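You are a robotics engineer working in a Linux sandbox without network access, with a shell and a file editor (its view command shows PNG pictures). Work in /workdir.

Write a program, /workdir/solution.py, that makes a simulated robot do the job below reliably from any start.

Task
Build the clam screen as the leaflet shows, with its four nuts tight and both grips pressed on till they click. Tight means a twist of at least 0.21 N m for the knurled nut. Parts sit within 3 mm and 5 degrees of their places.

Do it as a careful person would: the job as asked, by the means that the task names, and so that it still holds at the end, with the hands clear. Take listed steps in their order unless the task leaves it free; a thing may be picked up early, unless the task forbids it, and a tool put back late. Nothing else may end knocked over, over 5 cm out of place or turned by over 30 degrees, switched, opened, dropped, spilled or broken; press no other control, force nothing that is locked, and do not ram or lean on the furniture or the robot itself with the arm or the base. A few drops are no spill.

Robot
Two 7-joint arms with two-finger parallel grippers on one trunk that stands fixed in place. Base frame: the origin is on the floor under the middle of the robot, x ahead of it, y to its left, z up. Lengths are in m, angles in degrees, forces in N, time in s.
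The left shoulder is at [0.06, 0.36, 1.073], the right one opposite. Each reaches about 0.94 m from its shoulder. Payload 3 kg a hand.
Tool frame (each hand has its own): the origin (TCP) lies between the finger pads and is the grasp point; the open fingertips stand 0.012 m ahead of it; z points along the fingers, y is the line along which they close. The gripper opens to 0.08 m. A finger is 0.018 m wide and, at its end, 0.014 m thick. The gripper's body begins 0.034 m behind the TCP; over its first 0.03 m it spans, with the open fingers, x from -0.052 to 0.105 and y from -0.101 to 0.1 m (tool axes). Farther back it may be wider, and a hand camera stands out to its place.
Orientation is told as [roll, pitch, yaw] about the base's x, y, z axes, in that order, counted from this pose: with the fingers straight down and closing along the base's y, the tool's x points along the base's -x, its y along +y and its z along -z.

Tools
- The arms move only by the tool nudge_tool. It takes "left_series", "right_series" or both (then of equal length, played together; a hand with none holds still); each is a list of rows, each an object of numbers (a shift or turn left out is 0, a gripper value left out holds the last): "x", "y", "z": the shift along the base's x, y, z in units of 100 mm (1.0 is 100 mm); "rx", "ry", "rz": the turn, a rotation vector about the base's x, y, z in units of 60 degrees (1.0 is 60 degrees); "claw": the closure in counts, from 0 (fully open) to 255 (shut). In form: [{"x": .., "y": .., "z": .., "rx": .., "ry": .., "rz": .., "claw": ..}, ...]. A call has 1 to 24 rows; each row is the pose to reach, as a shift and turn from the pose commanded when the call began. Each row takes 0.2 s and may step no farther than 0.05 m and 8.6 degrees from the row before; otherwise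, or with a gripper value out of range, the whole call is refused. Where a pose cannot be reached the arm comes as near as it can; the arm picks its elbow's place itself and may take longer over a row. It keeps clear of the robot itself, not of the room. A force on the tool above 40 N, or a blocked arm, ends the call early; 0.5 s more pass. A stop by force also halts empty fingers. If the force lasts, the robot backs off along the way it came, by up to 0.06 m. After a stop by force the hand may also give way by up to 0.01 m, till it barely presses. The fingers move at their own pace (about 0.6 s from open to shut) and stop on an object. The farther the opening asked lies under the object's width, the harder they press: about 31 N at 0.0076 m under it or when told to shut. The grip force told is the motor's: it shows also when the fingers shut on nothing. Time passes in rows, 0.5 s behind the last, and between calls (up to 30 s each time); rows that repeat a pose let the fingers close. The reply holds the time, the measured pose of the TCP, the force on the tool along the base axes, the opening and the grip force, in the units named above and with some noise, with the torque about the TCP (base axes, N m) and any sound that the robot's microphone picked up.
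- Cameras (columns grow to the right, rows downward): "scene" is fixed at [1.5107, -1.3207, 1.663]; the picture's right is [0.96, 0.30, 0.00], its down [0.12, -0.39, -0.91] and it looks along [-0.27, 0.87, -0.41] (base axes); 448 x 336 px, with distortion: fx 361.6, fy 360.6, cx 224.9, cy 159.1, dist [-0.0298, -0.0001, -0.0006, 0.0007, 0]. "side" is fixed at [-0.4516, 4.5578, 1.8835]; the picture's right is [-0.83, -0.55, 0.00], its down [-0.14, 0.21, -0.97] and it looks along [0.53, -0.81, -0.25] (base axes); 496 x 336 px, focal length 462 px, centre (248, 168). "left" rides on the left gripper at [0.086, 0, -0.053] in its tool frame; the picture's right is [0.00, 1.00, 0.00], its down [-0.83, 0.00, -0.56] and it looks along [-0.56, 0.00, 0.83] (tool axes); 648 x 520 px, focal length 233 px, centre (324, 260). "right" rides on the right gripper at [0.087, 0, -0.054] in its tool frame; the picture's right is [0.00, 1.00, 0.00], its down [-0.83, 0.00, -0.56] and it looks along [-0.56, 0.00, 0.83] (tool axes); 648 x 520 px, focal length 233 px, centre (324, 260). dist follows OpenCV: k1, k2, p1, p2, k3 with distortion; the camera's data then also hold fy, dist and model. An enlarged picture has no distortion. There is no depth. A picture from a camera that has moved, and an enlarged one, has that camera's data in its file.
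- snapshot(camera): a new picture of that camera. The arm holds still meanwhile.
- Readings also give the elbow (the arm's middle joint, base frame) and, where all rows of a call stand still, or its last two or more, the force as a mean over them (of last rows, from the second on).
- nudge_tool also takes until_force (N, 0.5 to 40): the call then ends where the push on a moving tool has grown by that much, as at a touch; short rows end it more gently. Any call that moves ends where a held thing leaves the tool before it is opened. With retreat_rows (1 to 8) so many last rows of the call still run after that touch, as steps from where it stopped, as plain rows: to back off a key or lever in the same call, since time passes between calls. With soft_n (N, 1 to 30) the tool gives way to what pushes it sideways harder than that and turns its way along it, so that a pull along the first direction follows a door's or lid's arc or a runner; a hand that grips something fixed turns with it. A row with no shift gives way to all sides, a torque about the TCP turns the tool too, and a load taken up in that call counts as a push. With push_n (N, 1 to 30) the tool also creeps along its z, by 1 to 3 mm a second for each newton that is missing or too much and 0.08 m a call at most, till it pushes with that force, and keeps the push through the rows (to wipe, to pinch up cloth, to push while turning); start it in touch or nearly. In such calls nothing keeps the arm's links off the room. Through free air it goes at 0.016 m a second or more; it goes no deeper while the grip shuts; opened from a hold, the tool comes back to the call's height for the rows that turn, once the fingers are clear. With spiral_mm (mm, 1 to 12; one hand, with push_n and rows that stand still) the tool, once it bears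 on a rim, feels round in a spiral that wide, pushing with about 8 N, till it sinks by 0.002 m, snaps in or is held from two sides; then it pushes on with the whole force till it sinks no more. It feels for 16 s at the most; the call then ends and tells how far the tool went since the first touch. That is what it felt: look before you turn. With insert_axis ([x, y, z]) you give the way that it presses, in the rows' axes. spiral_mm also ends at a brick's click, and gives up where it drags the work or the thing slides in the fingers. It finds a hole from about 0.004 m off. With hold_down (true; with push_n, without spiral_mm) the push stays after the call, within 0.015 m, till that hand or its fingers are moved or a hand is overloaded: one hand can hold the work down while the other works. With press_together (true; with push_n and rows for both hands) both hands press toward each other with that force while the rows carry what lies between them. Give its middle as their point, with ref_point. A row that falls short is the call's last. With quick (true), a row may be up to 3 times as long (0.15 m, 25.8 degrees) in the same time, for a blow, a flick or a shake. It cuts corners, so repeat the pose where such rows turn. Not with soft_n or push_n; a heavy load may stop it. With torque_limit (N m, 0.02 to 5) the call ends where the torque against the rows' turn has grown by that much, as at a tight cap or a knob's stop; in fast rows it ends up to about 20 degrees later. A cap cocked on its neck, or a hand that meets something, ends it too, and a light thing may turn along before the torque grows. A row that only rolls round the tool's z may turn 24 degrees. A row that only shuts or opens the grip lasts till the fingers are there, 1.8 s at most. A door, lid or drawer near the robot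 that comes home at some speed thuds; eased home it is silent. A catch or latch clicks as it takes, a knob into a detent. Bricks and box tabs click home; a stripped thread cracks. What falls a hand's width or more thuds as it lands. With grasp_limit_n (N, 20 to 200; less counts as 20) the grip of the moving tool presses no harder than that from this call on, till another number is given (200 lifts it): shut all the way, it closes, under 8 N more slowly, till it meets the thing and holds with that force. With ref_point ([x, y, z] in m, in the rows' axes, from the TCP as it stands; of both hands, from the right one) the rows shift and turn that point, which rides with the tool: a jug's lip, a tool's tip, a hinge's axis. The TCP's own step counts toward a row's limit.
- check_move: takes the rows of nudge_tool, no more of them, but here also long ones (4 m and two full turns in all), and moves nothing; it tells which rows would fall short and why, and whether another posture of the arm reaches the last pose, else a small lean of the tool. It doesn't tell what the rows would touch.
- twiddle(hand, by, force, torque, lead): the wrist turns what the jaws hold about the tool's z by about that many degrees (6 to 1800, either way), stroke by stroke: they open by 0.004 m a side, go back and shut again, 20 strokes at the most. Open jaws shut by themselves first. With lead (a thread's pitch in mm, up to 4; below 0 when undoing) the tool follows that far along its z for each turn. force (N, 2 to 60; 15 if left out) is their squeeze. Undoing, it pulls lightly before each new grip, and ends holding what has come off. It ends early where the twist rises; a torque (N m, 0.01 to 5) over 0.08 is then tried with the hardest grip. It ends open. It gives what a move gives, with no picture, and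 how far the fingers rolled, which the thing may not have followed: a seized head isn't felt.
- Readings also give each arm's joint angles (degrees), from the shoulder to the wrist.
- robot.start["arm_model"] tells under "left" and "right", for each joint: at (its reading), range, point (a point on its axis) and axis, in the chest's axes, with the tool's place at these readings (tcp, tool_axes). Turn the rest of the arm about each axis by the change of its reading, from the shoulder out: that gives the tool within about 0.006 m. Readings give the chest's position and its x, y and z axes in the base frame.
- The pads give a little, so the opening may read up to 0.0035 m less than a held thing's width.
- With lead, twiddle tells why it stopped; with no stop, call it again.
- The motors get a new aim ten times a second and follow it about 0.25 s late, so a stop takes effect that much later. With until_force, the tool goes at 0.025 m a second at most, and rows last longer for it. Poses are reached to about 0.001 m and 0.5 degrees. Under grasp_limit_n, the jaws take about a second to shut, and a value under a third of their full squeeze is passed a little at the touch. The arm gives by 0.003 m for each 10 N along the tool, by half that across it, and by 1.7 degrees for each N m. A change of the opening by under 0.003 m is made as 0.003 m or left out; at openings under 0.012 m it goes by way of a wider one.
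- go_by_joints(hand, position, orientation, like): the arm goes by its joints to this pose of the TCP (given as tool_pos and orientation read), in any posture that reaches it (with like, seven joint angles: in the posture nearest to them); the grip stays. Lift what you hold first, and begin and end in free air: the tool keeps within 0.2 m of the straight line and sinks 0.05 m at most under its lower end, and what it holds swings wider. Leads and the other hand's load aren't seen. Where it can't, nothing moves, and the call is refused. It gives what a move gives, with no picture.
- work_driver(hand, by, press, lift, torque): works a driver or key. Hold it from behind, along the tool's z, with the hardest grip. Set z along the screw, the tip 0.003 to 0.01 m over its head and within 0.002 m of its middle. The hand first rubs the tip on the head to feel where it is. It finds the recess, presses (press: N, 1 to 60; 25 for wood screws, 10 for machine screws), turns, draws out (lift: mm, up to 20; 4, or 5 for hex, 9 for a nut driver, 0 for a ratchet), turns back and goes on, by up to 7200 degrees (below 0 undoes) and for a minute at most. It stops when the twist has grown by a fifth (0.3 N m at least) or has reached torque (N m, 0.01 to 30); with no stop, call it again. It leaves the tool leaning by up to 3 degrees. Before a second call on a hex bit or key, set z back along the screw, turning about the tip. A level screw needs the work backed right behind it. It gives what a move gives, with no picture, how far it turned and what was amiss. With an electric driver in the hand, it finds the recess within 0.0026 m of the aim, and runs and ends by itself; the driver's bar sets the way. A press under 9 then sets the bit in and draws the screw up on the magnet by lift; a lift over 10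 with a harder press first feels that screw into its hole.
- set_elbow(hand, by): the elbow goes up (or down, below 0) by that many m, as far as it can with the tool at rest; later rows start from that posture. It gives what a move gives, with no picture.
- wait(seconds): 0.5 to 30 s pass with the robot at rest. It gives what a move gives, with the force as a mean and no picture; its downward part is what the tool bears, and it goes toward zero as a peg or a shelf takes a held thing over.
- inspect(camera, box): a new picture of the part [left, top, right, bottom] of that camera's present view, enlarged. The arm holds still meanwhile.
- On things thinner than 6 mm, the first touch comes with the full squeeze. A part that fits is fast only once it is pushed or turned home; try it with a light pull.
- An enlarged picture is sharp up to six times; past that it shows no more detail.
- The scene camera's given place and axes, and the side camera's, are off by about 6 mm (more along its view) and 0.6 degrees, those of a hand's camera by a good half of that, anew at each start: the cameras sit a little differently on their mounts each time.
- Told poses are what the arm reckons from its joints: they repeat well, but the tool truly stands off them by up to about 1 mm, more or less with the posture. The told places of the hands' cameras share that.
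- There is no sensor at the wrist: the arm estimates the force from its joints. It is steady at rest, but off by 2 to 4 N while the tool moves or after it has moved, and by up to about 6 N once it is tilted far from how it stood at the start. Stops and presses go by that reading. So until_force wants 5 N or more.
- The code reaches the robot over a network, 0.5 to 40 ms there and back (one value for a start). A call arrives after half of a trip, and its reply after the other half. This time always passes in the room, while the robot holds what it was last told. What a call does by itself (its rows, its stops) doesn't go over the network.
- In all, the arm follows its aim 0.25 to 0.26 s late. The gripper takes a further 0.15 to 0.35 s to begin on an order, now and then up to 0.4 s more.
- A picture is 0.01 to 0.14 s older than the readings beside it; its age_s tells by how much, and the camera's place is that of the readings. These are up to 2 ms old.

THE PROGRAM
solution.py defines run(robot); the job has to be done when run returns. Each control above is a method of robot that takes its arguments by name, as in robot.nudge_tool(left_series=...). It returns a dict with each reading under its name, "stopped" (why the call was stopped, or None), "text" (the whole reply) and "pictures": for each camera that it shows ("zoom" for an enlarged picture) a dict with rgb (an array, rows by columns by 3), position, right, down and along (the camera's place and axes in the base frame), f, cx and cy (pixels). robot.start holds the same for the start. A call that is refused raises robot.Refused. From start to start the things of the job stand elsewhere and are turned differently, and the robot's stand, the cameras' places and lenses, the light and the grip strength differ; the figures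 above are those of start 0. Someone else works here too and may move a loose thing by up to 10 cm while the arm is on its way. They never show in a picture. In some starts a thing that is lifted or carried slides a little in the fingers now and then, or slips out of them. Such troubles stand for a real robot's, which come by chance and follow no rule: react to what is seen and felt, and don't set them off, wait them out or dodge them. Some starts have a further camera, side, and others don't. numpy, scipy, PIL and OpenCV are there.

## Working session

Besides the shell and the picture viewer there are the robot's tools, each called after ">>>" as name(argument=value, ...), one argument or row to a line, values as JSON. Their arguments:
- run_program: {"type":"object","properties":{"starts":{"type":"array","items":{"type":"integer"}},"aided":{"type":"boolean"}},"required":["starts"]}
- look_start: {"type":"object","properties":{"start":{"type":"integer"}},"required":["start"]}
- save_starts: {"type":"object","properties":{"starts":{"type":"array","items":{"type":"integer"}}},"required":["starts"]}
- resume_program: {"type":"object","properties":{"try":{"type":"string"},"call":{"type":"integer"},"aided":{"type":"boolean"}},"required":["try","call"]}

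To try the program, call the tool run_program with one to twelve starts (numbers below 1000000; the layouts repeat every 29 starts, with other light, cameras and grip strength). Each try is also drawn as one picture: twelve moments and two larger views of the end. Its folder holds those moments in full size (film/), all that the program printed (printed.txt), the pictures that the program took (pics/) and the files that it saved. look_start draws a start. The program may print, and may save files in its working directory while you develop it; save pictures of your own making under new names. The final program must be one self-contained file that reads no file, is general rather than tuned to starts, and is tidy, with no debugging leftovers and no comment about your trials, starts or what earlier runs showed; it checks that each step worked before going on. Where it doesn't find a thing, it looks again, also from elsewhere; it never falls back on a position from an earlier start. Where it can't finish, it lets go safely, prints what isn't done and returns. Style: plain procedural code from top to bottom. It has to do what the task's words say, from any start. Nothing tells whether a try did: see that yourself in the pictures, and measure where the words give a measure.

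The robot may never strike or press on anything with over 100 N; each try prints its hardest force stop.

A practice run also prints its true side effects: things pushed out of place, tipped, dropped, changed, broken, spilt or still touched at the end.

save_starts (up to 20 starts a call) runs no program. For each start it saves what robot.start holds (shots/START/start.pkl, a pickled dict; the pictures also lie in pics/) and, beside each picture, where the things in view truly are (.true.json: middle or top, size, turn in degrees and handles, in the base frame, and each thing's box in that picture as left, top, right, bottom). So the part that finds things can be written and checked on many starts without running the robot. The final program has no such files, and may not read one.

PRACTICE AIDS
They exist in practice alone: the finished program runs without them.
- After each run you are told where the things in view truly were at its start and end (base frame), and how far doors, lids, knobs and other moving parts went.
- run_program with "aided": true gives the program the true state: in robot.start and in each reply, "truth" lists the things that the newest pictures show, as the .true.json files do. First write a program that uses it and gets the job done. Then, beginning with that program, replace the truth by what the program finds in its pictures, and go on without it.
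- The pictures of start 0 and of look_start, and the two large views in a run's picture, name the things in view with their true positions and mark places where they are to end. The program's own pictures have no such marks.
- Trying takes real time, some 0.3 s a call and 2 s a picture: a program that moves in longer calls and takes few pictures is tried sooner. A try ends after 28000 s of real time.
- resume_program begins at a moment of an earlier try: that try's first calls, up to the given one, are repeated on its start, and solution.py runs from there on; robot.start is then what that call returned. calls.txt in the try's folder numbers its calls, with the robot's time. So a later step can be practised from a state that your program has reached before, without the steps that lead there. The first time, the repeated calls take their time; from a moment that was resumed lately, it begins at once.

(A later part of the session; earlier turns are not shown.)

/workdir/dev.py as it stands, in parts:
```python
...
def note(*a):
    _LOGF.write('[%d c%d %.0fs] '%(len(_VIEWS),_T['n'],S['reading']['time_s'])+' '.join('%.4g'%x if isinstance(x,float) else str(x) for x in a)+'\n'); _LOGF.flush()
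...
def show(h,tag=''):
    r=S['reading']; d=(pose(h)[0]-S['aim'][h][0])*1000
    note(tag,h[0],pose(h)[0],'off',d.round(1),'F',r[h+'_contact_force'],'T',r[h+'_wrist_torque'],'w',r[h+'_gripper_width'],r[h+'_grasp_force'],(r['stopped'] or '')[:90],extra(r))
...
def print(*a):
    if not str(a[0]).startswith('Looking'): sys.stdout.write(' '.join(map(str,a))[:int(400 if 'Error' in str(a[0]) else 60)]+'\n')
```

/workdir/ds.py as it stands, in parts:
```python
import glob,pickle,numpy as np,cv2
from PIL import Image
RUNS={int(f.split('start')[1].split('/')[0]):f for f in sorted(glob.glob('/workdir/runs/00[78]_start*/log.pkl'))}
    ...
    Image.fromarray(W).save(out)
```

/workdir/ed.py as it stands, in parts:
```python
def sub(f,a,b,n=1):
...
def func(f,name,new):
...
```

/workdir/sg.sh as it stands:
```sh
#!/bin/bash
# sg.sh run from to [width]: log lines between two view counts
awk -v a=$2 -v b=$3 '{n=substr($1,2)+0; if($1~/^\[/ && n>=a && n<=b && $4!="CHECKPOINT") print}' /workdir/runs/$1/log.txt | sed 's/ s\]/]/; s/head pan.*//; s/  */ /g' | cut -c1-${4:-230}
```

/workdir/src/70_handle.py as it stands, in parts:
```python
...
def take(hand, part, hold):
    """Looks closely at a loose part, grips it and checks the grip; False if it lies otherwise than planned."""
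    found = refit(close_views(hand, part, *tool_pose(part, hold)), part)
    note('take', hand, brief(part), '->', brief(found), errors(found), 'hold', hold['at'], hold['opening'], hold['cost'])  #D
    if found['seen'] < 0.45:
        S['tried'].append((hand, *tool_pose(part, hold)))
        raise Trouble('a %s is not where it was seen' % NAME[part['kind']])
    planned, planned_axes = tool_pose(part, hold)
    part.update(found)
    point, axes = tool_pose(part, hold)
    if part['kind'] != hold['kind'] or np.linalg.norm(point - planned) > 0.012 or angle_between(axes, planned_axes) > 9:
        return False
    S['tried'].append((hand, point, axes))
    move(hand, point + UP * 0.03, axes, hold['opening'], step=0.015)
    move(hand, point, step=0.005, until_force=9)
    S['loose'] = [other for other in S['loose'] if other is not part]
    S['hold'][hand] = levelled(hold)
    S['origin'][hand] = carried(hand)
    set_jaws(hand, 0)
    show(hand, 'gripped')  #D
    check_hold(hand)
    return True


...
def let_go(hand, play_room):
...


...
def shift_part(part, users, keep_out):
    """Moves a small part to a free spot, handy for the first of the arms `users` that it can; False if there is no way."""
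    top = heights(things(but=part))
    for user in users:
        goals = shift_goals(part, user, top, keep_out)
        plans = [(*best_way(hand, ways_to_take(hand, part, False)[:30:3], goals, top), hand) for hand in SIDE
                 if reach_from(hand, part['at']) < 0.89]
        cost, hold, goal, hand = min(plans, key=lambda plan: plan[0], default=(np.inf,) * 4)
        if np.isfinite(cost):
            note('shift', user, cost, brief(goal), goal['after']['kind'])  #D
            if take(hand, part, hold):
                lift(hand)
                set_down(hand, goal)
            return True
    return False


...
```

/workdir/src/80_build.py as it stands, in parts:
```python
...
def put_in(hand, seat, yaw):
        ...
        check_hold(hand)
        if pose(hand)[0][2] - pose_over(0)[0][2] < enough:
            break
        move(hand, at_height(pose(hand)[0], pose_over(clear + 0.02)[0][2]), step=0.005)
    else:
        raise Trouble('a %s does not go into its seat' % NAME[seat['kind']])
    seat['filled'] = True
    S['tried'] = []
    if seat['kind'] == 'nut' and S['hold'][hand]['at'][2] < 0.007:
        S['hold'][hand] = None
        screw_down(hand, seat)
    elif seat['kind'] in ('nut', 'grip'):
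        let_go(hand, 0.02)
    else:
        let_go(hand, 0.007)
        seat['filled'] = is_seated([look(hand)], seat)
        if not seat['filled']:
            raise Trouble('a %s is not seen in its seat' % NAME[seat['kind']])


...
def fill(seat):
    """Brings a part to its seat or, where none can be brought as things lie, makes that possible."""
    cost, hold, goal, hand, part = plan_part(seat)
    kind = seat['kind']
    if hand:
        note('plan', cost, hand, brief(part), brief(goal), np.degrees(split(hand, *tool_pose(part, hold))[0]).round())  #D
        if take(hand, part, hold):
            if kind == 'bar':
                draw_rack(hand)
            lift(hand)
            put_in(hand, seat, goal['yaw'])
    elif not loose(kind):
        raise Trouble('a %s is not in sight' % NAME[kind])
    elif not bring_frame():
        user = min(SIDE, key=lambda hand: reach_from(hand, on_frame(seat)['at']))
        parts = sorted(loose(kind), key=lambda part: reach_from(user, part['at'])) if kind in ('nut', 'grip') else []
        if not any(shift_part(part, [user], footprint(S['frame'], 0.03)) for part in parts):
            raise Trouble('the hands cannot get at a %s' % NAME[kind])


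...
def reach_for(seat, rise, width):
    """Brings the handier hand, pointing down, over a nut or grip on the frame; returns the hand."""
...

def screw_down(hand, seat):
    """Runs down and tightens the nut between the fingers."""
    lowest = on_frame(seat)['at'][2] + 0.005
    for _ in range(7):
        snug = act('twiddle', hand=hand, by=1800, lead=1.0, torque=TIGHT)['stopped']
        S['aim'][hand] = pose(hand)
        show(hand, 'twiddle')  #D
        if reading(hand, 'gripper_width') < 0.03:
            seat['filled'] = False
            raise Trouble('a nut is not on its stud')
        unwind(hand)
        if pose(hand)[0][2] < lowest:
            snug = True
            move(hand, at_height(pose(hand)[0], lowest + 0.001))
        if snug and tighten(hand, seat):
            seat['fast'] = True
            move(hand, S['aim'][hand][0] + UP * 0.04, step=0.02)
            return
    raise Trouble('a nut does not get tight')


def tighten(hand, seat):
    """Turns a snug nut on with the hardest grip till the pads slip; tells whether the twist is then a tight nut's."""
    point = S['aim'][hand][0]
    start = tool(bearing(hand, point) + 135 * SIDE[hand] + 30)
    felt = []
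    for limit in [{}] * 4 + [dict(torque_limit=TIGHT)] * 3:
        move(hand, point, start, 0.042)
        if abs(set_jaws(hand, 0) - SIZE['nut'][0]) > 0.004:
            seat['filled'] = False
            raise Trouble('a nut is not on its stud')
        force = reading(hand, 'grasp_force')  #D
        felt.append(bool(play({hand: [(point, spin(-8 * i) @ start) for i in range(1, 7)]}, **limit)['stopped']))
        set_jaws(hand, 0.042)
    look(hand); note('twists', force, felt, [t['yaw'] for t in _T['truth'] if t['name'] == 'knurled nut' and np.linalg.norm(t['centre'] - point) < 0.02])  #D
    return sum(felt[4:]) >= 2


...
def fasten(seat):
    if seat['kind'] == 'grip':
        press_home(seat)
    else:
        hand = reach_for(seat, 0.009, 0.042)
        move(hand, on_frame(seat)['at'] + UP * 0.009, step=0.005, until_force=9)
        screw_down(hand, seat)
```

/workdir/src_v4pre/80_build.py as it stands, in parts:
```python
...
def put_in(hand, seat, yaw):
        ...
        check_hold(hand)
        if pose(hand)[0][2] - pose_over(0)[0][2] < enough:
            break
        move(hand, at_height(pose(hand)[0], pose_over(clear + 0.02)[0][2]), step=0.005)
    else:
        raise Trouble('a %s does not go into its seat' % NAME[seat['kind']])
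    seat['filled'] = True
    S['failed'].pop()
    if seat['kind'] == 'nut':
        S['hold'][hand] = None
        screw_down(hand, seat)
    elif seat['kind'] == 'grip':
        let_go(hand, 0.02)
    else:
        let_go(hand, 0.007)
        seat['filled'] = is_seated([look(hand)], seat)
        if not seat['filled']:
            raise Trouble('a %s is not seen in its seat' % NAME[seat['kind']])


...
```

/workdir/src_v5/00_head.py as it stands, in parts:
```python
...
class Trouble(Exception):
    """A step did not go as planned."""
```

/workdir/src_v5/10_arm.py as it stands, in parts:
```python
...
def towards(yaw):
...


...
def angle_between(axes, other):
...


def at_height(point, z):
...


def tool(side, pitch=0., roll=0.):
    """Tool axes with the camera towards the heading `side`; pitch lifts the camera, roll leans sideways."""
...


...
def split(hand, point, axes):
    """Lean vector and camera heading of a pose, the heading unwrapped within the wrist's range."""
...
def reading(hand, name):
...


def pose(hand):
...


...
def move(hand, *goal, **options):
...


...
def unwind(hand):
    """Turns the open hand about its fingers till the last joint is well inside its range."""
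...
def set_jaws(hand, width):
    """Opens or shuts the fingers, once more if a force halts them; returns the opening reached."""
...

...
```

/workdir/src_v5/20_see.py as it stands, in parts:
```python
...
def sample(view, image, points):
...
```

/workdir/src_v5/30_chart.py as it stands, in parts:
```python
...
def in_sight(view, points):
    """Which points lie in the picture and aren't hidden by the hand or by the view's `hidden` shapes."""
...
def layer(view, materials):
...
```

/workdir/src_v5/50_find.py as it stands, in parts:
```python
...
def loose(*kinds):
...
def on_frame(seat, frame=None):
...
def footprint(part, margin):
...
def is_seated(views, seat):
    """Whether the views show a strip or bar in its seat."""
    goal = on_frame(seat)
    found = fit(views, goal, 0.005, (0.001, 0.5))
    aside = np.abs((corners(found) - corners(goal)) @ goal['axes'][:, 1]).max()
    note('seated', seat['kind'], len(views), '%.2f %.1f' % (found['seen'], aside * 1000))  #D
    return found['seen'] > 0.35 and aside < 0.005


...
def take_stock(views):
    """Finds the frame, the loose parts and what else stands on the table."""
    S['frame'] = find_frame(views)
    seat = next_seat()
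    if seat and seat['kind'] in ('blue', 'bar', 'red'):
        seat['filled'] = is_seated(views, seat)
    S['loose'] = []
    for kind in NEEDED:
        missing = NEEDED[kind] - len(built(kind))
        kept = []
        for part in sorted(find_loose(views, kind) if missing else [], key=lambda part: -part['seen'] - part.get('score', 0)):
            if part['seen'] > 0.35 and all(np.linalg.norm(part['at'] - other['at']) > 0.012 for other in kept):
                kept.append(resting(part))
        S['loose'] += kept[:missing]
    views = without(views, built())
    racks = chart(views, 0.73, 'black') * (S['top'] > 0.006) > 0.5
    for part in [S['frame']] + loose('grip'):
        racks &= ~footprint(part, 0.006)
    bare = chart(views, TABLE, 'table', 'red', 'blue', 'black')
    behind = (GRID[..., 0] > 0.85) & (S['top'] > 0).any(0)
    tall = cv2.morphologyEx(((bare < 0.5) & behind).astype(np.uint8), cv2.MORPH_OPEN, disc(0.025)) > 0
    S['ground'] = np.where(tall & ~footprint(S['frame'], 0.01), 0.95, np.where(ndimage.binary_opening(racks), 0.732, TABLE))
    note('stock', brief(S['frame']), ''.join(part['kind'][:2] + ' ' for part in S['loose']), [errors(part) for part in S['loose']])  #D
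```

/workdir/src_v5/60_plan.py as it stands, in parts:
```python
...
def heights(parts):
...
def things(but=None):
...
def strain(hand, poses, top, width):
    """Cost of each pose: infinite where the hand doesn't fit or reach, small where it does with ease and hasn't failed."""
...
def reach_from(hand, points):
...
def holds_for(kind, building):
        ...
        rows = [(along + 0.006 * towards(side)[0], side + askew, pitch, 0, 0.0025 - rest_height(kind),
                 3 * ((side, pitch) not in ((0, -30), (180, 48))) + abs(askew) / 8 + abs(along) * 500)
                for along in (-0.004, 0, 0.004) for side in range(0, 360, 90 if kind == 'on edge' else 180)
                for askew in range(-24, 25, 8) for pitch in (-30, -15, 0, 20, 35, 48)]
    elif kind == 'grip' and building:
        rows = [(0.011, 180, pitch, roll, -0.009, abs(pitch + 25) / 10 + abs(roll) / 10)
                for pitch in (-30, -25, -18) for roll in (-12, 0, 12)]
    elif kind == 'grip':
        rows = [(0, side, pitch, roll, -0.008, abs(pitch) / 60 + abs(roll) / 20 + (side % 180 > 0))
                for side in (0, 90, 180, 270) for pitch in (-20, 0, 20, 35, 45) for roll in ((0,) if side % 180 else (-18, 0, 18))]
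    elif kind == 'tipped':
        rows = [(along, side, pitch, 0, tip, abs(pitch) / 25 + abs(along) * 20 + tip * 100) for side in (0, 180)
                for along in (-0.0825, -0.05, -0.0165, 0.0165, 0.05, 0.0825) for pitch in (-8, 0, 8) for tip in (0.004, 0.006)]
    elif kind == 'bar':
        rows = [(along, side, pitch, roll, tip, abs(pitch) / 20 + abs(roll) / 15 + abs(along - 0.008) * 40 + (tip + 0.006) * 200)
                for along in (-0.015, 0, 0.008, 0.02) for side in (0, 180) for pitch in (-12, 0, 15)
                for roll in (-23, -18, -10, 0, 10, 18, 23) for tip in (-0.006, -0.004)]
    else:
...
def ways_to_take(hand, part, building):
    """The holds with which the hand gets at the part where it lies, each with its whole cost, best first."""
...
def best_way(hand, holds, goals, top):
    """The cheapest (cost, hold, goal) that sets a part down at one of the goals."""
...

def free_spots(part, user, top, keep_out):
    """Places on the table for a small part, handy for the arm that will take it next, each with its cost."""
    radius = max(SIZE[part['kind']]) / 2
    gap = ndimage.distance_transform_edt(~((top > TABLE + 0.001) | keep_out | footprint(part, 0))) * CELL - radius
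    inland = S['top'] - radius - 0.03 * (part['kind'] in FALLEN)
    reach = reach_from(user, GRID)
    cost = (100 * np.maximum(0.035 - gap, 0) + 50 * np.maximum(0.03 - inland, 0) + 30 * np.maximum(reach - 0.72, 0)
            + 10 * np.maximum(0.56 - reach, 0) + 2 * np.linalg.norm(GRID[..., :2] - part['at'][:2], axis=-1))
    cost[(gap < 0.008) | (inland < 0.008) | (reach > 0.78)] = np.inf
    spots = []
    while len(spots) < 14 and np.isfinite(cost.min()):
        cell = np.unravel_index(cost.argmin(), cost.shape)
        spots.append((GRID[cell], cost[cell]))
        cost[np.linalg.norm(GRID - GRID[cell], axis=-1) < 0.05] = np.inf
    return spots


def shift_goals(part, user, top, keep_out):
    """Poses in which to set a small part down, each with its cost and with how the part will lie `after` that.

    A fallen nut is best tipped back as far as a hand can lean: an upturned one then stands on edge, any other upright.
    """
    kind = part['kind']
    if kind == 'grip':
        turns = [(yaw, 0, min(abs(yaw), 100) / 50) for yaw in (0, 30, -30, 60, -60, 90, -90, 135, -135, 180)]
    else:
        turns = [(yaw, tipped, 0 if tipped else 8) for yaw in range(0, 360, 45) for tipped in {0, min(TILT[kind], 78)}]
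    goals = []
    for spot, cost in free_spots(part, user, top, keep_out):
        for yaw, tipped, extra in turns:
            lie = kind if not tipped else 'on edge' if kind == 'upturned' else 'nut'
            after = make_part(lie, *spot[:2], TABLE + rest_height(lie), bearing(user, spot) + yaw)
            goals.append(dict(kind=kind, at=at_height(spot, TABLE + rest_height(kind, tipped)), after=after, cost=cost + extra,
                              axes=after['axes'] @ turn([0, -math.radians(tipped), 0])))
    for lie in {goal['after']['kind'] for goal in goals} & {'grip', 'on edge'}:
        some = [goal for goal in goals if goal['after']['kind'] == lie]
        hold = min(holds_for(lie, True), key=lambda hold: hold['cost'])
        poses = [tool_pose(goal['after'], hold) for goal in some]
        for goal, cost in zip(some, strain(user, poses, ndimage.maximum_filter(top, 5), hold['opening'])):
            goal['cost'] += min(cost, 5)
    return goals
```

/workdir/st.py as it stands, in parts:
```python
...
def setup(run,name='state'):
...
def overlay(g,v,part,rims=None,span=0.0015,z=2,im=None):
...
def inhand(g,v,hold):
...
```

View /workdir/v/a.png

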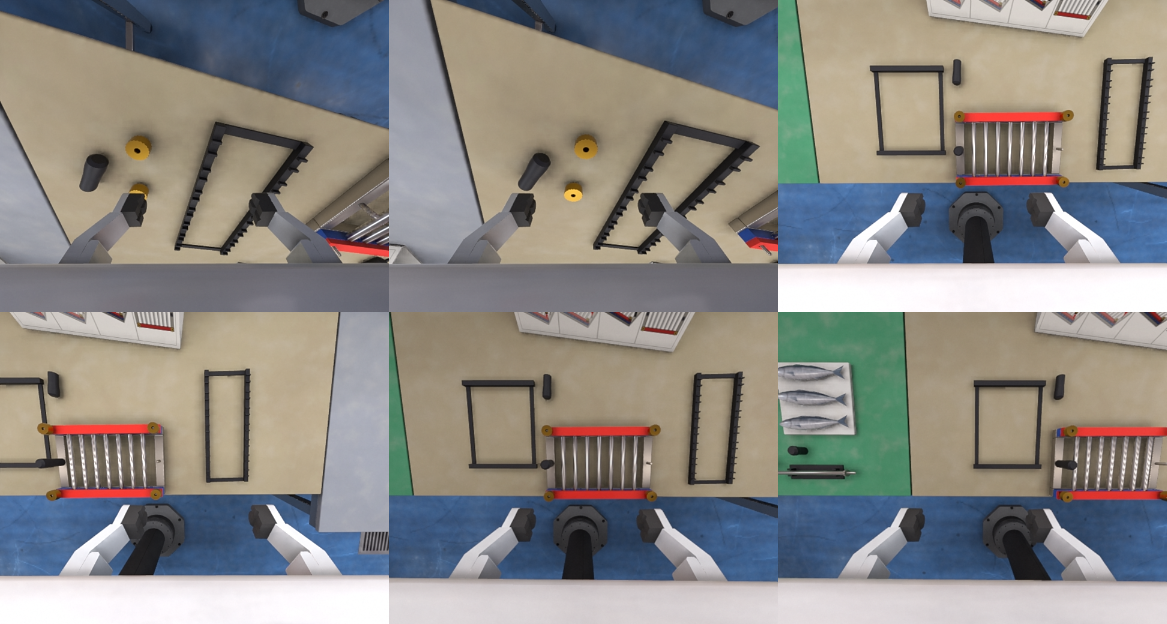

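```bash
cd /workdir; cat ed.py; cat > p1.py <<'XEOF'
from ed import *
sub('80',"""    if seat['kind'] == 'nut' and S['hold'][hand]['at'][2] < 0.007:
        S['hold'][hand] = None
        screw_down(hand, seat)
    elif seat['kind'] in ('nut', 'grip'):
        let_go(hand, 0.02)
""","""    if seat['kind'] == 'nut':
        set_jaws(hand, 0.042)
        S['hold'][hand] = None
        screw_down(hand, seat)
    elif seat['kind'] == 'grip':
        let_go(hand, 0.02)
""")
func('80','screw_down','''def screw_down(hand, seat):
    """Runs down and tightens the nut between the open fingers, keeping their tips well above the clamp strip."""
    level = on_frame(seat)['at'][2]
    for _ in range(7):
        move(hand, at_height(S['aim'][hand][0], level + 0.011), step=0.005)
        snug = act('twiddle', hand=hand, by=1800, lead=1.0, torque=TIGHT)['stopped']
        S['aim'][hand] = pose(hand)
        show(hand, 'twiddle')  #D
        if reading(hand, 'gripper_width') < 0.03:
            raise Trouble('a nut is not between the fingers')
        unwind(hand)
        if snug and tighten(hand, at_height(S['aim'][hand][0], level + 0.008)):
            seat['fast'] = True
            move(hand, S['aim'][hand][0] + UP * 0.04, step=0.02)
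            return
    raise Trouble('a nut does not get tight')
''')
sub('80',"def tighten(hand, seat):","def tighten(hand, point):")
sub('80',"""    point = S['aim'][hand][0]
    start = tool(""","""    start = tool(""")
sub('80',"""            seat['filled'] = False
            raise Trouble('a nut is not on its stud')
""","""            raise Trouble('a nut is not between the fingers')
""")
sub('80',"""        hand = reach_for(seat, 0.009, 0.042)
        move(hand, on_frame(seat)['at'] + UP * 0.009, step=0.005, until_force=9)""","""        hand = reach_for(seat, 0.011, 0.042)
        move(hand, on_frame(seat)['at'] + UP * 0.011, step=0.005, until_force=9)""")
sub('60',"""        rows = [(0, side, pitch, roll, -0.008, abs(pitch) / 60 + abs(roll) / 20 + (side % 180 > 0))
                for side in (0, 90, 180, 270) for pitch in (-20, 0, 20, 35, 45) for roll in ((0,) if side % 180 else (-18, 0, 18))]""",
"""        rows = [(along, side, pitch, roll, -0.008, abs(pitch) / 60 + abs(roll) / 20 + abs(along) * 60)
                for along in (-0.019, -0.01, 0, 0.01, 0.019) for side in (0, 180) for pitch in (-20, 0, 20, 35, 45)
                for roll in (-18, 0, 18)]
        rows += [(0, side, pitch, 0, -0.008, 1 + abs(pitch) / 60) for side in (90, 270) for pitch in (-20, 0, 20, 35, 45)]""")
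XEOF
python3 p1.py; python3 - <<'EOF'
from st import *
g,S,V=setup('028_start19','stock5')
p=S['loose'][0]
for h in ('left','right'):
    w=g['ways_to_take'](h,p,False); print(h,len(w),[(x['at'].round(3),round(x['cost'],2),x['opening']) for x in w[:3]])
g0,S0,_=setup('028_start19','stock0'); print([g['brief'](p) for p in S0['loose'] if p['kind']=='grip'])
top=S['ground']; i,j=g['cell_of'](p['at']); im=((top[i-40:i+40,j-40:j+40]>0.721)*200+g['footprint'](p,0)[i-40:i+40,j-40:j+40]*55).astype(np.uint8)
for r in im[::-2,::-1][8:32]: print(''.join('#' if x>=200 else 'o' if x else '.' for x in r[10:60]))
EOF
```

```text
def sub(f,a,b,n=1):
    f='/workdir/src/'+f if not f.startswith('/') else f
    import glob; f=glob.glob(f+'*')[0]
    s=open(f).read(); assert s.count(a)>=1,(f,a); assert n==0 or s.count(a)==n,(f,a,s.count(a)); open(f,'w').write(s.replace(a,b))
def func(f,name,new):
    import glob,re; f=glob.glob('/workdir/src/'+f+'*')[0]; s=open(f).read()
    i=s.index('def '+name+'('); m=re.search(r'\n\n\n',s[i:]); j=i+m.end() if m else len(s)
    open(f,'w').write(s[:i]+(new.strip('\n')+'\n\n\n' if new.strip() else '')+s[j:])
def add(f,new):
    import glob; f=glob.glob('/workdir/src/'+f+'*')[0]; open(f,'a').write(new.strip('\n')+'\n\n\n')
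left 16 [(array([-0.002,  0.   ,  0.006]), np.float64(2.95), 0.039), (array([-0.004,  0.   ,  0.006]), np.float64(3.19), 0.039), (array([0.007, 0.   , 0.009]), np.float64(3.54), 0.039)]
right 0 []
['grip [0.8336 0.0733 0.733 ] y-3.24 t-0.4 seen 0.99 miss 0.46', 'grip [ 0.6251 -0.1165  0.7321] y-86.40 t-0.0 seen 0.99 miss 0.49']
..................................................
..................................................
..................................................
..................................................
........................oooo......................
........................ooooooooooooo.............
........................ooooooooooooo.............
###########.............ooooooooooooo.............
############............oooooooooooo..............
############............oooooooooooo..............
###########.............oooooooooooo..............
..########..............oooooooooooo..............
.....#####..............oooooooooooo..............
.....#####.............ooooooooooooo..............
.....#####.............ooooooooooooo..............
.....#####.............ooooooooooooo..............
.....####..............ooooooooooooo..............
.....#####.............oooooooooooo...............
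.....#####.............oooooooooooo...............
.....####..................oooooooo...............
.....####.........................................
.....#####........................................
.....#####........................................
.....#####........................................
```

```bash
cd /workdir; python3 - <<'EOF'
from st import *
g,S,V=setup('028_start19','stock5')
p=S['loose'][0]
top=g['heights'](g['things'](but=p))
for along in (-0.019,-0.01,0,0.01,0.019):
  for side in (0,180):
    out=[]
    for pitch in (-30,-20,0,20,35,45):
        h=g['make_hold']('grip',along,side,pitch,0,-0.008,0.007,0); P=g['tool_pose'](p,h)
        out.append('%d: %.1f/%.0f'%(pitch,g['room'](top,[P],h['opening'])[0]*1000,g['postures']('left',[P])[1][0]))
    print(along,side,out)
t=S['ground']>0.9; print(g['GRID'][t][:,0].min(), g['GRID'][t][:,1].min(),g['GRID'][t][:,1].max())
print(g['shift_part'].__doc__)
for h in ('left',):
    goals=g['shift_goals'](p,h,top,g['footprint'](S['frame'],0.03)); print(len(goals))
    print(g['best_way'](h,g['ways_to_take'](h,p,False)[:30:3],goals,top)[0])
EOF
```

```text
-0.019 0 ['-30: -88.8/-359', '-20: -60.3/-277', '0: 3.0/-71', '20: 3.1/31', '35: -17.3/31', '45: -38.3/26']
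-0.019 180 ['-30: -47.3/23', '-20: -16.2/11', '0: 2.7/-202', '20: -60.5/-365', '35: -128.5/-457', '45: -153.5/-492']
-0.01 0 ['-30: -195.4/-372', '-20: -60.3/-298', '0: 2.9/-108', '20: 3.0/29', '35: -4.5/30', '45: -27.2/25']
-0.01 180 ['-30: -47.2/26', '-20: -26.6/20', '0: 2.8/-176', '20: -60.5/-345', '35: -128.4/-437', '45: -153.4/-493']
0 0 ['-30: -207.6/-386', '-20: -184.6/-322', '0: 2.8/-143', '20: 2.9/26', '35: 2.9/28', '45: -4.6/24']
0 180 ['-30: -54.4/28', '-20: -36.4/26', '0: 2.8/-144', '20: -60.4/-322', '35: -128.3/-417', '45: -153.4/-499']
0.01 0 ['-30: -207.6/-401', '-20: -184.7/-345', '0: 2.8/-175', '20: 2.9/20', '35: 2.8/26', '45: 2.8/22']
0.01 180 ['-30: -54.3/30', '-20: -36.3/29', '0: -3.4/-108', '20: -60.3/-298', '35: -104.9/-398', '45: -153.3/-504']
0.019 0 ['-30: -215.7/-415', '-20: -195.1/-365', '0: -143.8/-202', '20: 2.8/11', '35: 2.8/24', '45: 2.8/21']
0.019 180 ['-30: -54.3/32', '-20: -36.3/31', '0: -3.4/-71', '20: -60.3/-277', '35: -104.8/-383', '45: -139.5/-499']
0.9460000000000004 -0.6979999999999998 0.4980000000000012
Moves a small part to a free spot, handy for the first of the arms `users` that it can; False if there is no way.
140
3.465682854902509
```

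```bash
cd /workdir; cat > p2.py <<'XEOF'
from ed import *
sub('60','''def free_spots(part, user, top, keep_out):
    """Places on the table for a small part, handy for the arm that will take it next, each with its cost."""''','''def free_spots(part, mover, user, top, keep_out):
    """Places to which one arm can move a small part, handy for the arm that will take it next, each with its cost."""''')
sub('60',"""            + 10 * np.maximum(0.56 - reach, 0) + 2 * np.linalg.norm(GRID[..., :2] - part['at'][:2], axis=-1))
    cost[(gap < 0.008) | (inland < 0.008) | (reach > 0.78)] = np.inf""","""            + 10 * np.maximum(0.56 - reach, 0) + 2 * np.linalg.norm(GRID[..., :2] - part['at'][:2], axis=-1))
    cost[(gap < 0.008) | (inland < 0.008) | (reach > 0.78) | (reach_from(mover, GRID) > 0.85)] = np.inf""")
sub('60',"def shift_goals(part, user, top, keep_out):","def shift_goals(part, mover, user, top, keep_out):")
sub('60',"free_spots(part, user, top, keep_out):\n        for yaw","free_spots(part, mover, user, top, keep_out):\n        for yaw")
sub('70',"""        goals = shift_goals(part, user, top, keep_out)
        plans = [(*best_way(hand, ways_to_take(hand, part, False)[:30:3], goals, top), hand) for hand in SIDE
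                 if reach_from(hand, part['at']) < 0.89]
""","""        plans = [(*best_way(hand, ways[hand], shift_goals(part, hand, user, top, keep_out), top), hand) for hand in ways]
""")
sub('70',"""    top = heights(things(but=part))
    for user in users:
""","""    top = heights(things(but=part))
    ways = {hand: ways_to_take(hand, part, False)[:30:3] for hand in SIDE if reach_from(hand, part['at']) < 0.89}
    for user in users:
""")
XEOF
python3 p2.py; python3 - <<'EOF'
from st import *
g,S,V=setup('028_start19','stock5')
p=S['loose'][0]
top=g['heights'](g['things'](but=p))
for u in ('right','left'):
    goals=g['shift_goals'](p,'left',u,top,g['footprint'](S['frame'],0.03)); print(len(goals),np.unique([x['at'][:2] for x in goals],axis=0).tolist())
    c,h,goal=g['best_way']('left',g['ways_to_take']('left',p,False)[:30:3],goals,top); print(c,goal and g['brief'](goal))
    if goal:
        S['loose']=[goal['after']]; print(g['plan_part'](g['next_seat']())[::3]); S['loose']=[p]
EOF
```

```text
30 [[0.558, 0.16000000000000092], [0.558, 0.21000000000000096], [0.6000000000000001, -0.2959999999999995]]
7.4360895935603954 grip [0.558  0.21   0.7325] y48.86 t0.0
(np.float64(2.3376404893748406), 'left')
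140 [[0.5820000000000001, 0.3940000000000011], [0.6080000000000001, 0.43800000000000117], [0.6280000000000001, 0.3740000000000011], [0.6540000000000001, 0.41800000000000115], [0.6780000000000002, 0.3700000000000011], [0.6840000000000002, 0.23200000000000098], [0.7040000000000002, 0.41400000000000114], [0.7080000000000002, 0.18800000000000094], [0.7280000000000002, 0.3700000000000011], [0.7340000000000002, 0.23200000000000098], [0.7540000000000002, 0.41400000000000114], [0.7580000000000002, 0.18800000000000094], [0.7780000000000002, 0.3700000000000011], [0.7980000000000003, 0.43800000000000117]]
3.465682854902509 grip [0.758  0.188  0.7325] y-13.84 t0.0
(np.float64(2.9276764254540506), 'left')
```

```bash
cd /workdir; cat > p3.py <<'XEOF'
from ed import *
sub('80',"""        user = min(SIDE, key=lambda hand: reach_from(hand, on_frame(seat)['at']))
        parts = sorted(loose(kind), key=lambda part: reach_from(user, part['at'])) if kind in ('nut', 'grip') else []
        if not any(shift_part(part, [user], footprint(S['frame'], 0.03)) for part in parts):""",
"""        users = sorted(SIDE, key=lambda hand: reach_from(hand, on_frame(seat)['at']))
        parts = sorted(loose(kind), key=lambda part: reach_from(users[0], part['at'])) if kind in ('nut', 'grip') else []
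        if not any(shift_part(part, users, footprint(S['frame'], 0.03)) for part in parts):""")
XEOF
python3 p3.py; grep -n "users = sorted" src/80*; cat > t1.py <<'EOF'
from st import *
import re,sys
for run in sorted(glob.glob('runs/028_*')):
    run=run.split('/')[1]
    ks=[(int(m[1]),m[2]) for m in re.finditer(r'\[(\d+) c\d+ \d+s\] CHECKPOINT (stock\d+)',open('runs/%s/log.txt'%run).read())]
    for n,name in ks:
        g,S,V=setup(run,name)
        if name=='stock0' or len(g['built']('red'))<2: continue
        vs=V[n-4:n]; out=[]
        for seat in S['seats'][11:]:
            p=g['on_frame'](seat)
            if seat['kind']=='nut':
                pts=np.array([p['at']+g['UP']*0.007+g['towards'](a)*0.009 for a in range(0,360,30)])[None]; m=('brass',)
            else:
                pts=np.array([p['at']+g['UP']*z+g['towards'](a)*0.005 for a in range(0,360,90) for z in (0,0.01,0.02,0.028)])[None]; m=('black',)
            vals=[]
            for v in vs:
                s=g['in_sight'](v,pts)
                vals.append(g['sample'](v,g['layer'](v,m),pts)[s].mean() if s.mean()>0.5 else np.nan)
            out.append('%s%s:%s'%(seat['kind'][0],'F' if seat['filled'] else '-',' '.join('%.1f'%x for x in vals if x==x)))
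        print(run[9:],name,' | '.join(out))
EOF
python3 t1.py
```

```text
163:        users = sorted(SIDE, key=lambda hand: reach_from(hand, on_frame(seat)['at']))
19 stock4 nF:1.0 1.0 1.0 1.0 | n-:0.0 0.0 0.0 | n-:0.0 0.0 0.0 0.0 | n-: | g-:0.0 0.0 0.0 0.7 | g-:0.0 0.0 0.0
19 stock5 nF:1.0 1.0 1.0 1.0 | nF:1.0 1.0 1.0 | nF:1.0 1.0 1.0 1.0 | nF:1.0 1.0 1.0 | gF:1.0 0.9 1.0 1.0 | g-:0.0 0.0 0.0
19 stock6 nF:1.0 1.0 1.0 1.0 | nF:1.0 1.0 1.0 | nF:1.0 1.0 1.0 1.0 | nF:1.0 1.0 1.0 1.0 | gF:0.9 0.9 1.0 0.9 | g-:0.0 0.0 0.0
19 stock7 nF:1.0 1.0 1.0 1.0 | nF:1.0 1.0 1.0 | nF:1.0 1.0 1.0 1.0 | nF: | gF:1.0 0.9 1.0 0.9 | g-:0.0 0.0 0.0
19 stock8 nF:1.0 1.0 1.0 1.0 | nF:1.0 1.0 1.0 | nF:1.0 1.0 1.0 1.0 | nF: | gF:1.0 1.0 1.0 0.9 | g-:0.0 0.0 0.0
19 stock9 nF:1.0 1.0 1.0 1.0 | nF:1.0 1.0 1.0 | nF:1.0 1.0 1.0 1.0 | nF:1.0 1.0 1.0 | gF:1.0 0.9 1.0 0.9 | g-:0.0 0.0 0.0
24 stock1 nF:1.0 1.0 1.0 1.0 | nF:1.0 1.0 1.0 | n-:0.0 0.0 0.0 0.0 | n-:0.0 0.0 0.0 | g-:0.0 0.0 0.0 0.1 | g-:0.0 0.0 0.0
248 stock1 nF:1.0 1.0 1.0 1.0 | nF:1.0 1.0 1.0 1.0 | n-:1.0 1.0 1.0 | n-:0.0 0.0 0.0 0.0 | g-:0.0 0.0 0.0 | g-:0.0 0.0 0.0 0.0
248 stock2 nF:1.0 1.0 1.0 1.0 | nF:1.0 1.0 1.0 1.0 | n-:1.0 0.9 1.0 1.0 | n-:0.0 0.0 0.0 0.0 | g-:0.0 0.3 0.0 0.0 | g-:0.0 0.0 0.0 0.0
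248 stock3 nF:1.0 1.0 1.0 | nF:1.0 1.0 1.0 | n-:1.0 1.0 1.0 | n-:0.0 0.0 | g-:0.0 0.0 0.0 | g-:0.0 0.1 0.0
248 stock4 nF:1.0 1.0 1.0 | nF:1.0 1.0 1.0 | n-:1.0 1.0 1.0 | n-:0.0 0.0 0.0 0.0 | g-:0.0 0.0 0.0 | g-:0.0 0.0 0.0
248 stock5 nF:1.0 1.0 1.0 1.0 | nF:1.0 1.0 1.0 1.0 | n-:1.0 1.0 1.0 | n-:0.0 0.0 0.0 0.0 | g-:0.0 0.0 0.0 | g-:0.0 0.0 0.0 0.0
25 stock1 nF:1.0 1.0 1.0 1.0 | nF:1.0 1.0 1.0 | nF:1.0 1.0 1.0 1.0 | n-:0.0 0.0 0.0 | g-:0.0 0.0 0.0 0.2 | g-:0.0 0.0 0.0
```

```bash
cd /workdir; cat > p4.py <<'XEOF'
from ed import *
sub('50','''    """Whether the views show a strip or bar in its seat."""
    goal = on_frame(seat)
''','''    """Whether the views show a part in its seat; a nut or grip that is out of their sight counts as it did before."""
    goal = on_frame(seat)
    if seat['kind'] in ('nut', 'grip'):
        rise, radius, material = (0.007, 0.009, 'brass') if seat['kind'] == 'nut' else (0.02, 0.005, 'black')
        probes = goal['at'] + UP * rise + np.array([[towards(a) * radius for a in range(0, 360, 30)]])
        shares = [sample(view, layer(view, (material,)), probes).mean() for view in views if in_sight(view, probes).all()]
        note('seated', seat['kind'], np.round(shares, 2))  #D
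        return bool(min(shares) > 0.6) if shares else seat['filled']
''')
sub('50',"""    if seat and seat['kind'] in ('blue', 'bar', 'red'):
""","""    if seat:
""")
sub('70',"""    if part['kind'] != hold['kind'] or np.linalg.norm(point - planned) > 0.012 or angle_between(axes, planned_axes) > 9:
        return False
""","""    change = max(np.linalg.norm(point - planned) / 0.012, angle_between(axes, planned_axes) / 9)
    fits = np.isfinite(strain(hand, [(point, axes)], heights(things(but=part)), hold['opening'])[0])
    if part['kind'] != hold['kind'] or change > (2.5 if fits else 1):
        return False
""")
XEOF
python3 p4.py; python3 lg.py 028_start131 1500;  ./sg.sh 028_start131 37 39 240; ./sg.sh 028_start131 96 126 200
```

```text
131 |sh@17 |sh@19 ! 10 (left hand): the held thing left t! <<stopped in row 10 (left hand): the held thin@21 c60>> |sh@25 |sh@28 |sh@30 |DRAG |sh@36 <<an arm fell short play < travel < carry < se@39 c137>> |sh@43 |sh@46 |Lbl@49  |Lbl@54  |Rba@59 |Rba@61  |Rba@66  |Rba@71  |Rba@76  |Rba@81  |Rba@86  |Rba@91  |Lre@96  |Lre@101 22.4 22.6 22.3 <<a clamp strip does not go into its seat put_@109 c436>> |sh@113 |Lre@116 ! 4 (left hand): the held thing left th! <<stopped in row 4 (left hand): the held thing@118 c472>> |sh@122 |Lre@125  |Lnu@130 6.0 tw tw T tw T |Rnu@136 6.4 tw tw tw T |Rnu@141 6.9 tw tw tw T |Rnu@146 6.0 tw tw tw T |Lgr@151 7.9 t0.4 !heard: snap! p-0.8 |Rgr@157 8.6 t-1.0 !heard: snap! p-2.5 END 2097s
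[39 c132 287s] lie {'nut': '0.928', 'leaning': '0.974', 'on edge': '1.000', 'upturned': '0.810'}
[39 c132 287s] take right on edge [ 0.588 -0.184 0.7335] y-116.57 t0.0 -> on edge [ 0.589 -0.181 0.7335] y-116.57 t0.0 seen 0.89 miss 0.00 X hold [-0.0033 0. 0.0064] 0.042 1.812
[39 c135 293s] gripped r [ 0.5872 -0.1865 0.737 ] off [ 0.9 -0.1 -0.4] F [-0.7, -0.4, 1.5] T [-0.2, 0.25, -0.05] w 0.0273 28.1 
[39 c137 298s] TROUBLE an arm fell short play < travel < carry < set_down < shift_part < right_nut < build
[39 c140 304s] set r [ 0.5871 -0.1868 0.7372] off [ 0. -0.3 -0.3] F [-0.5, 0.7, -0.1] T [-0.28, 0.13, 0.0] w 0.0273 28.2 
[96 c376 712s] seated bar 1 0.91 1.6
[96 c376 712s] plan 2.252 left red [0.7715 0.3354 0.7335] y175.44 t0.2 seen 0.95 miss 0.48 red [0.7458 0.0295 0.7605] y90.12 t0.0 [ 0. 0. -0.]
[98 c381 721s] take left red [0.7715 0.3354 0.7335] y175.44 t0.2 seen 0.95 miss 0.48 -> red [0.7711 0.3352 0.7368] y175.49 t0.3 seen 0.95 miss 0.50 E-0,-1,-1 y-0 t0 hold [-0.05 0. 0.009] 0.036 2.175
[98 c384 727s] gripped l [0.7215 0.3391 0.7462] off [ 0.2 -0. 0.1] F [-1.1, 0.1, 0.0] T [0.15, -0.12, 0.1] w 0.0215 28.3 
[99 c387 732s] held red [0.7016 0.0695 0.8197] y90.69 t0.1 seen 1.00 miss 0.05 shift [0.15 0.27 0.27] [-0. 0.17 -0.19]
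[99 c387 732s] carried red E-1,-1,0 y-1 t0 w 0.0215 28.0
[100 c389 734s] held red [0.7457 0.0297 0.7985] y89.97 t0.4 seen 1.00 miss 0.03 shift [ 0.02 -0.3 1.24] [0. 0.47 0.12]
[100 c389 734s] carried red E-1,-1,1 y0 t0 w 0.0215 27.6
[100 c389 734s] frame frame [0.6617 0.0303 0.73 ] y90.47 t0.0 seen 0.62 miss 1.74 E-1,-0,0 y-0 t0 [0.08 0.15 1.29]
[100 c391 736s] entry l [0.747 0.0812 0.7948] off [0.6 0.3 0.3] F [-0.7, 0.3, -1.1] T [0.2, -0.02, 0.06] w 0.0215 28.2 
[100 c393 742s] felt 16.9 [-4.8 0.6 0.6] False
[100 c394 744s] down -0.5 [-1.9 0.6 1.4] False
[101 c397 747s] seated red 1 1.00 0.1
[101 c397 747s] plan 4.866 left red [0.8512 0.4902 0.724 ] y10.62 t-1.4 seen 0.97 miss 0.34 red [0.5768 0.0296 0.7605] y-89.53 t0.0 [ 1. -6. 0.]
[103 c401 752s] take left red [0.8512 0.4902 0.724 ] y10.62 t-1.4 seen 0.97 miss 0.34 -> red [0.8548 0.4876 0.7249] y10.05 t-0.9 seen 0.98 miss 0.37 E-4,-1,2 y-0 t3 hold [-0.0149 -0. 0.0123] 0.036 4.8
[103 c404 758s] gripped l [0.84 0.4848 0.7385] off [1.3 0. 3.1] F [-2.0, -0.1, 5.0] T [-0.14, -0.13, 0.21] w 0.0215 28 
[104 c408 765s] held red [0.6215 0.0768 0.8185] y-89.70 t-0.3 seen 1.00 miss 0.02 shift [ 0.19 -0.16 1.35] [0.04 0.58 0.25]
[104 c408 765s] carried red E-1,3,0 y-0 t3 w 0.0215 27.8
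[105 c410 766s] held red [0.5772 0.0295 0.7992] y-89.54 t0.1 seen 1.00 miss 0.02 shift [0.04 0.07 0.27] [-0. 0.13 -0.03]
[105 c410 766s] carried red E-1,3,1 y-0 t3 w 0.0215 28.1
[105 c410 766s] frame frame [0.6616 0.0313 0.73 ] y90.40 t-0.0 seen 0.94 miss 0.45 E-1,-1,0 y-0 t0 [0.1 0.1 0.99]
[105 c412 769s] entry l [0.5769 0.0472 0.7962] off [ 0.4 -0.2 0.1] F [-0.7, -0.5, 1.8] T [0.32, 0.02, 0.32] w 0.0215 28.1 
[105 c414 775s] felt 22.5 [-4.4 2.5 13. ] False
[105 c415 776s] down 22.4 [0.3 0.3 1.7] True
[106 c418 780s] held red [0.621 0.0786 0.8191] y-89.39 t-1.0 seen 1.00 miss 0.02 shift [-0.04 -0.07 -0.3 ] [-0.01 0.65 -0.05]
[106 c418 780s] carried red E-1,3,-0 y-1 t2 w 0.0215 27.3
[107 c420 782s] held red [0.5768 0.0314 0.7984] y-89.25 t-0.4 seen 1.00 miss 0.01 shift [0.05 0.11 0.32] [-0.01 0.18 -0.04]
[107 c420 782s] carried red E-1,4,1 y-1 t2 w 0.0215 28.4
[107 c420 782s] frame frame [0.6616 0.0312 0.73 ] y90.35 t-0.0 seen 0.95 miss 0.51 E-1,-1,0 y-0 t0 [0.11 0.1 1.03]
[107 c422 784s] entry l [0.5769 0.0483 0.7957] off [ 0.4 0.9 -0.2] F [-3.0, 0.5, 0.3] T [0.11, -0.38, 0.3] w 0.0215 27.9 
[107 c424 790s] felt 22.7 [-5.7 1. 11.2] False
[107 c425 791s] down 22.6 [-1.2 0.9 1.9] True
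[108 c428 795s] held red [0.6213 0.0796 0.8189] y-89.38 t0.0 seen 1.00 miss 0.03 shift [-0.03 -0.08 -0.2 ] [0.01 0.04 0.05]
[108 c428 795s] carried red E-1,3,0 y-1 t1 w 0.0215 28.1
[109 c430 796s] held red [0.5773 0.0317 0.7988] y-89.34 t0.0 seen 1.00 miss 0.01 shift [0.01 0.09 0.04] [-0.01 -0.02 -0.04]
[109 c430 796s] carried red E-1,3,0 y-1 t1 w 0.0215 27.9
[109 c430 796s] frame frame [0.6618 0.0316 0.73 ] y90.36 t-0.0 seen 0.95 miss 0.50 E-1,-2,0 y-0 t0 [0.11 0.1 1.04]
[109 c432 799s] entry l [0.5776 0.0487 0.7955] off [ 0.9 0.8 -0.2] F [-1.8, 0.4, 0.0] T [0.2, 0.05, 0.14] w 0.0215 28.1 
[109 c434 805s] felt 22.5 [-4.7 1. 13.9] False
[109 c435 806s] down 22.3 [-0.7 0.4 1. ] True
[109 c436 808s] TROUBLE a clamp strip does not go into its seat put_in < fill < build
[109 c440 818s] set l [0.8396 0.4844 0.7391] off [ 0.2 -0.5 -0.6] F [-2.2, 1.4, 0.9] T [0.04, -0.04, 0.22] w 0.0215 27.9 
[113 c454 844s] seated red 4 0.00 0.0
[113 c454 844s] lie {'nut': '1.000', 'leaning': '0.960', 'on edge': '0.947', 'upturned': '0.875'}
[113 c454 844s] lie {'nut': '1.000', 'leaning': '0.921', 'on edge': '0.908', 'upturned': '0.967'}
[113 c454 844s] lie {'nut': '0.992', 'leaning': '1.000', 'on edge': '0.965', 'upturned': '0.894'}
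[113 c454 844s] stock frame [0.6609 0.0302 0.7302] y89.96 t0.1 seen 0.60 miss 2.02 re le nu nu gr gr ['E-1,-3,3 y-1 t3', 'X', 'X', 'E1,-1,0 t0', 'E-1,-2,0 y-8 t88', 'E2,-1,0 y-82 t88']
[113 c454 844s] shift right 3.944 leaning [ 0.698 -0.27 0.729] y-36.97 t41.0 nut
[116 c461 869s] lie {'nut': '1.000', 'leaning': '0.927', 'on edge': '0.937', 'upturned': '0.924'}
[116 c461 869s] take right leaning [ 0.5545 -0.2423 0.7311] y16.00 t-0.0 seen 0.87 miss 0.00 -> nut [ 0.5537 -0.2428 0.729 ] y16.00 t0.0 seen 0.72 miss 1.80 X hold [-0.0021 -0. 0.0084] 0.042 3.623
[116 c461 869s] plan 5.906 left red [0.8518 0.4889 0.7242] y9.89 t-0.6 seen 0.98 miss 0.31 red [0.5759 0.0302 0.7607] y89.96 t0.1 [ 5. -29. 0.]
[118 c467 883s] take left red [0.8518 0.4889 0.7242] y9.89 t-0.6 seen 0.98 miss 0.31 -> red [0.8525 0.4865 0.7254] y9.48 t-0.8 seen 1.00 miss 0.16 E-2,-1,2 y-0 t3 hold [-0.0502 0. -0.013 ] 0.036 5.894
[118 c470 888s] gripped l [0.9027 0.4946 0.7383] off [ 0.7 -0.2 -0.3] F [-0.2, 0.5, -1.7] T [0.19, -0.21, -0.06] w 0.0215 28.2 
[118 c472 891s] !! nudge_tool stopped in row 4 (left hand): the held thing left the tool; the commanded pose is now the measured one
[118 c472 891s] TROUBLE stopped in row 4 (left hand): the held thing left the tool; the commanded pose is now the measured one travel < hover < put_in < fill < build
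[122 c484 914s] seated red 4 0.00 0.0
[122 c484 914s] lie {'nut': '1.000', 'leaning': '0.954', 'on edge': '0.924', 'upturned': '0.878'}
[122 c484 914s] lie {'nut': '1.000', 'leaning': '0.970', 'on edge': '0.948', 'upturned': '0.929'}
[122 c484 914s] lie {'nut': '1.000', 'leaning': '0.978', 'on edge': '0.942', 'upturned': '0.862'}
[122 c484 914s] lie {'nut': '0.992', 'leaning': '0.959', 'on edge': '1.000', 'upturned': '0.902'}
[122 c484 914s] stock frame [0.6609 0.0296 0.7304] y90.04 t-0.3 seen 0.62 miss 2.13 re on nu nu nu gr gr ['E0,-4,3 y-1 t3', 'E-3,-2,-5 y35 t0', 'X', 'X', 'E1,-1,0 t0', 'E-1,-2,0 y-9 t88', 'E2,-1,-0 y-
[122 c484 914s] shift left 4.191 on edge [0.6 0.308 0.7302] y-95.50 t78.0 nut
[125 c491 939s] lie {'nut': '1.000', 'leaning': '0.921', 'on edge': '0.932', 'upturned': '0.953'}
[125 c491 939s] take left on edge [0.5294 0.1905 0.7335] y-136.00 t-0.0 seen 0.79 miss 0.00 -> nut [0.5268 0.1892 0.729 ] y-136.00 t-0.0 seen 0.49 miss 2.27 E-1,-0,0 t0 hold [-0.0033 -0. 0.0064] 0.042
[125 c491 939s] plan 7.696 left red [0.857 0.4867 0.724 ] y9.54 t-0.8 seen 0.98 miss 0.39 red [0.5759 0.0297 0.7609] y-89.96 t-0.3 [ 6. -39. 0.]
```

```bash
cd /workdir; python3 - <<'EOF'
from st import *
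g,S,V=setup('028_start131','bar')
p=[p for p in S['loose'] if p['kind']=='red' and p['at'][0]>0.84][0]
vs=[V[101],V[102]]
f=g['refit'](vs,p); print(g['brief'](f), (f['doubt']*1000).round(1))
t=[t for t in vs[1]['truth'] if t['name']=='clamp strip']; print(t)
ims=[overlay(g,v,f,z=1) for v in vs]+[overlay(g,V[104],inhand(g,V[104],V[104]['held']),z=1)]
cv2.imwrite('v/a.png',cv2.resize(np.hstack(ims),None,fx=0.8,fy=0.8)[...,::-1])
EOF
```

```text
red [0.8548 0.4876 0.7249] y10.05 t-0.9 seen 0.98 miss 0.37 [1.3 0.1 0.2 0.1 2.6 0.7 0.1]
[{'name': 'clamp strip', 'centre': [0.747, 0.03, 0.76], 'size': [0.296, 0.022, 0.009], 'yaw': -90.0, 'tilt': 0, 'foot_top_z': [0.756, 0.765]}, {'name': 'clamp strip', 'centre': [0.851, 0.487, 0.727], 'size': [0.296, 0.022, 0.009], 'yaw': 10.0, 'tilt': 3, 'foot_top_z': [0.72, 0.734]}]
```

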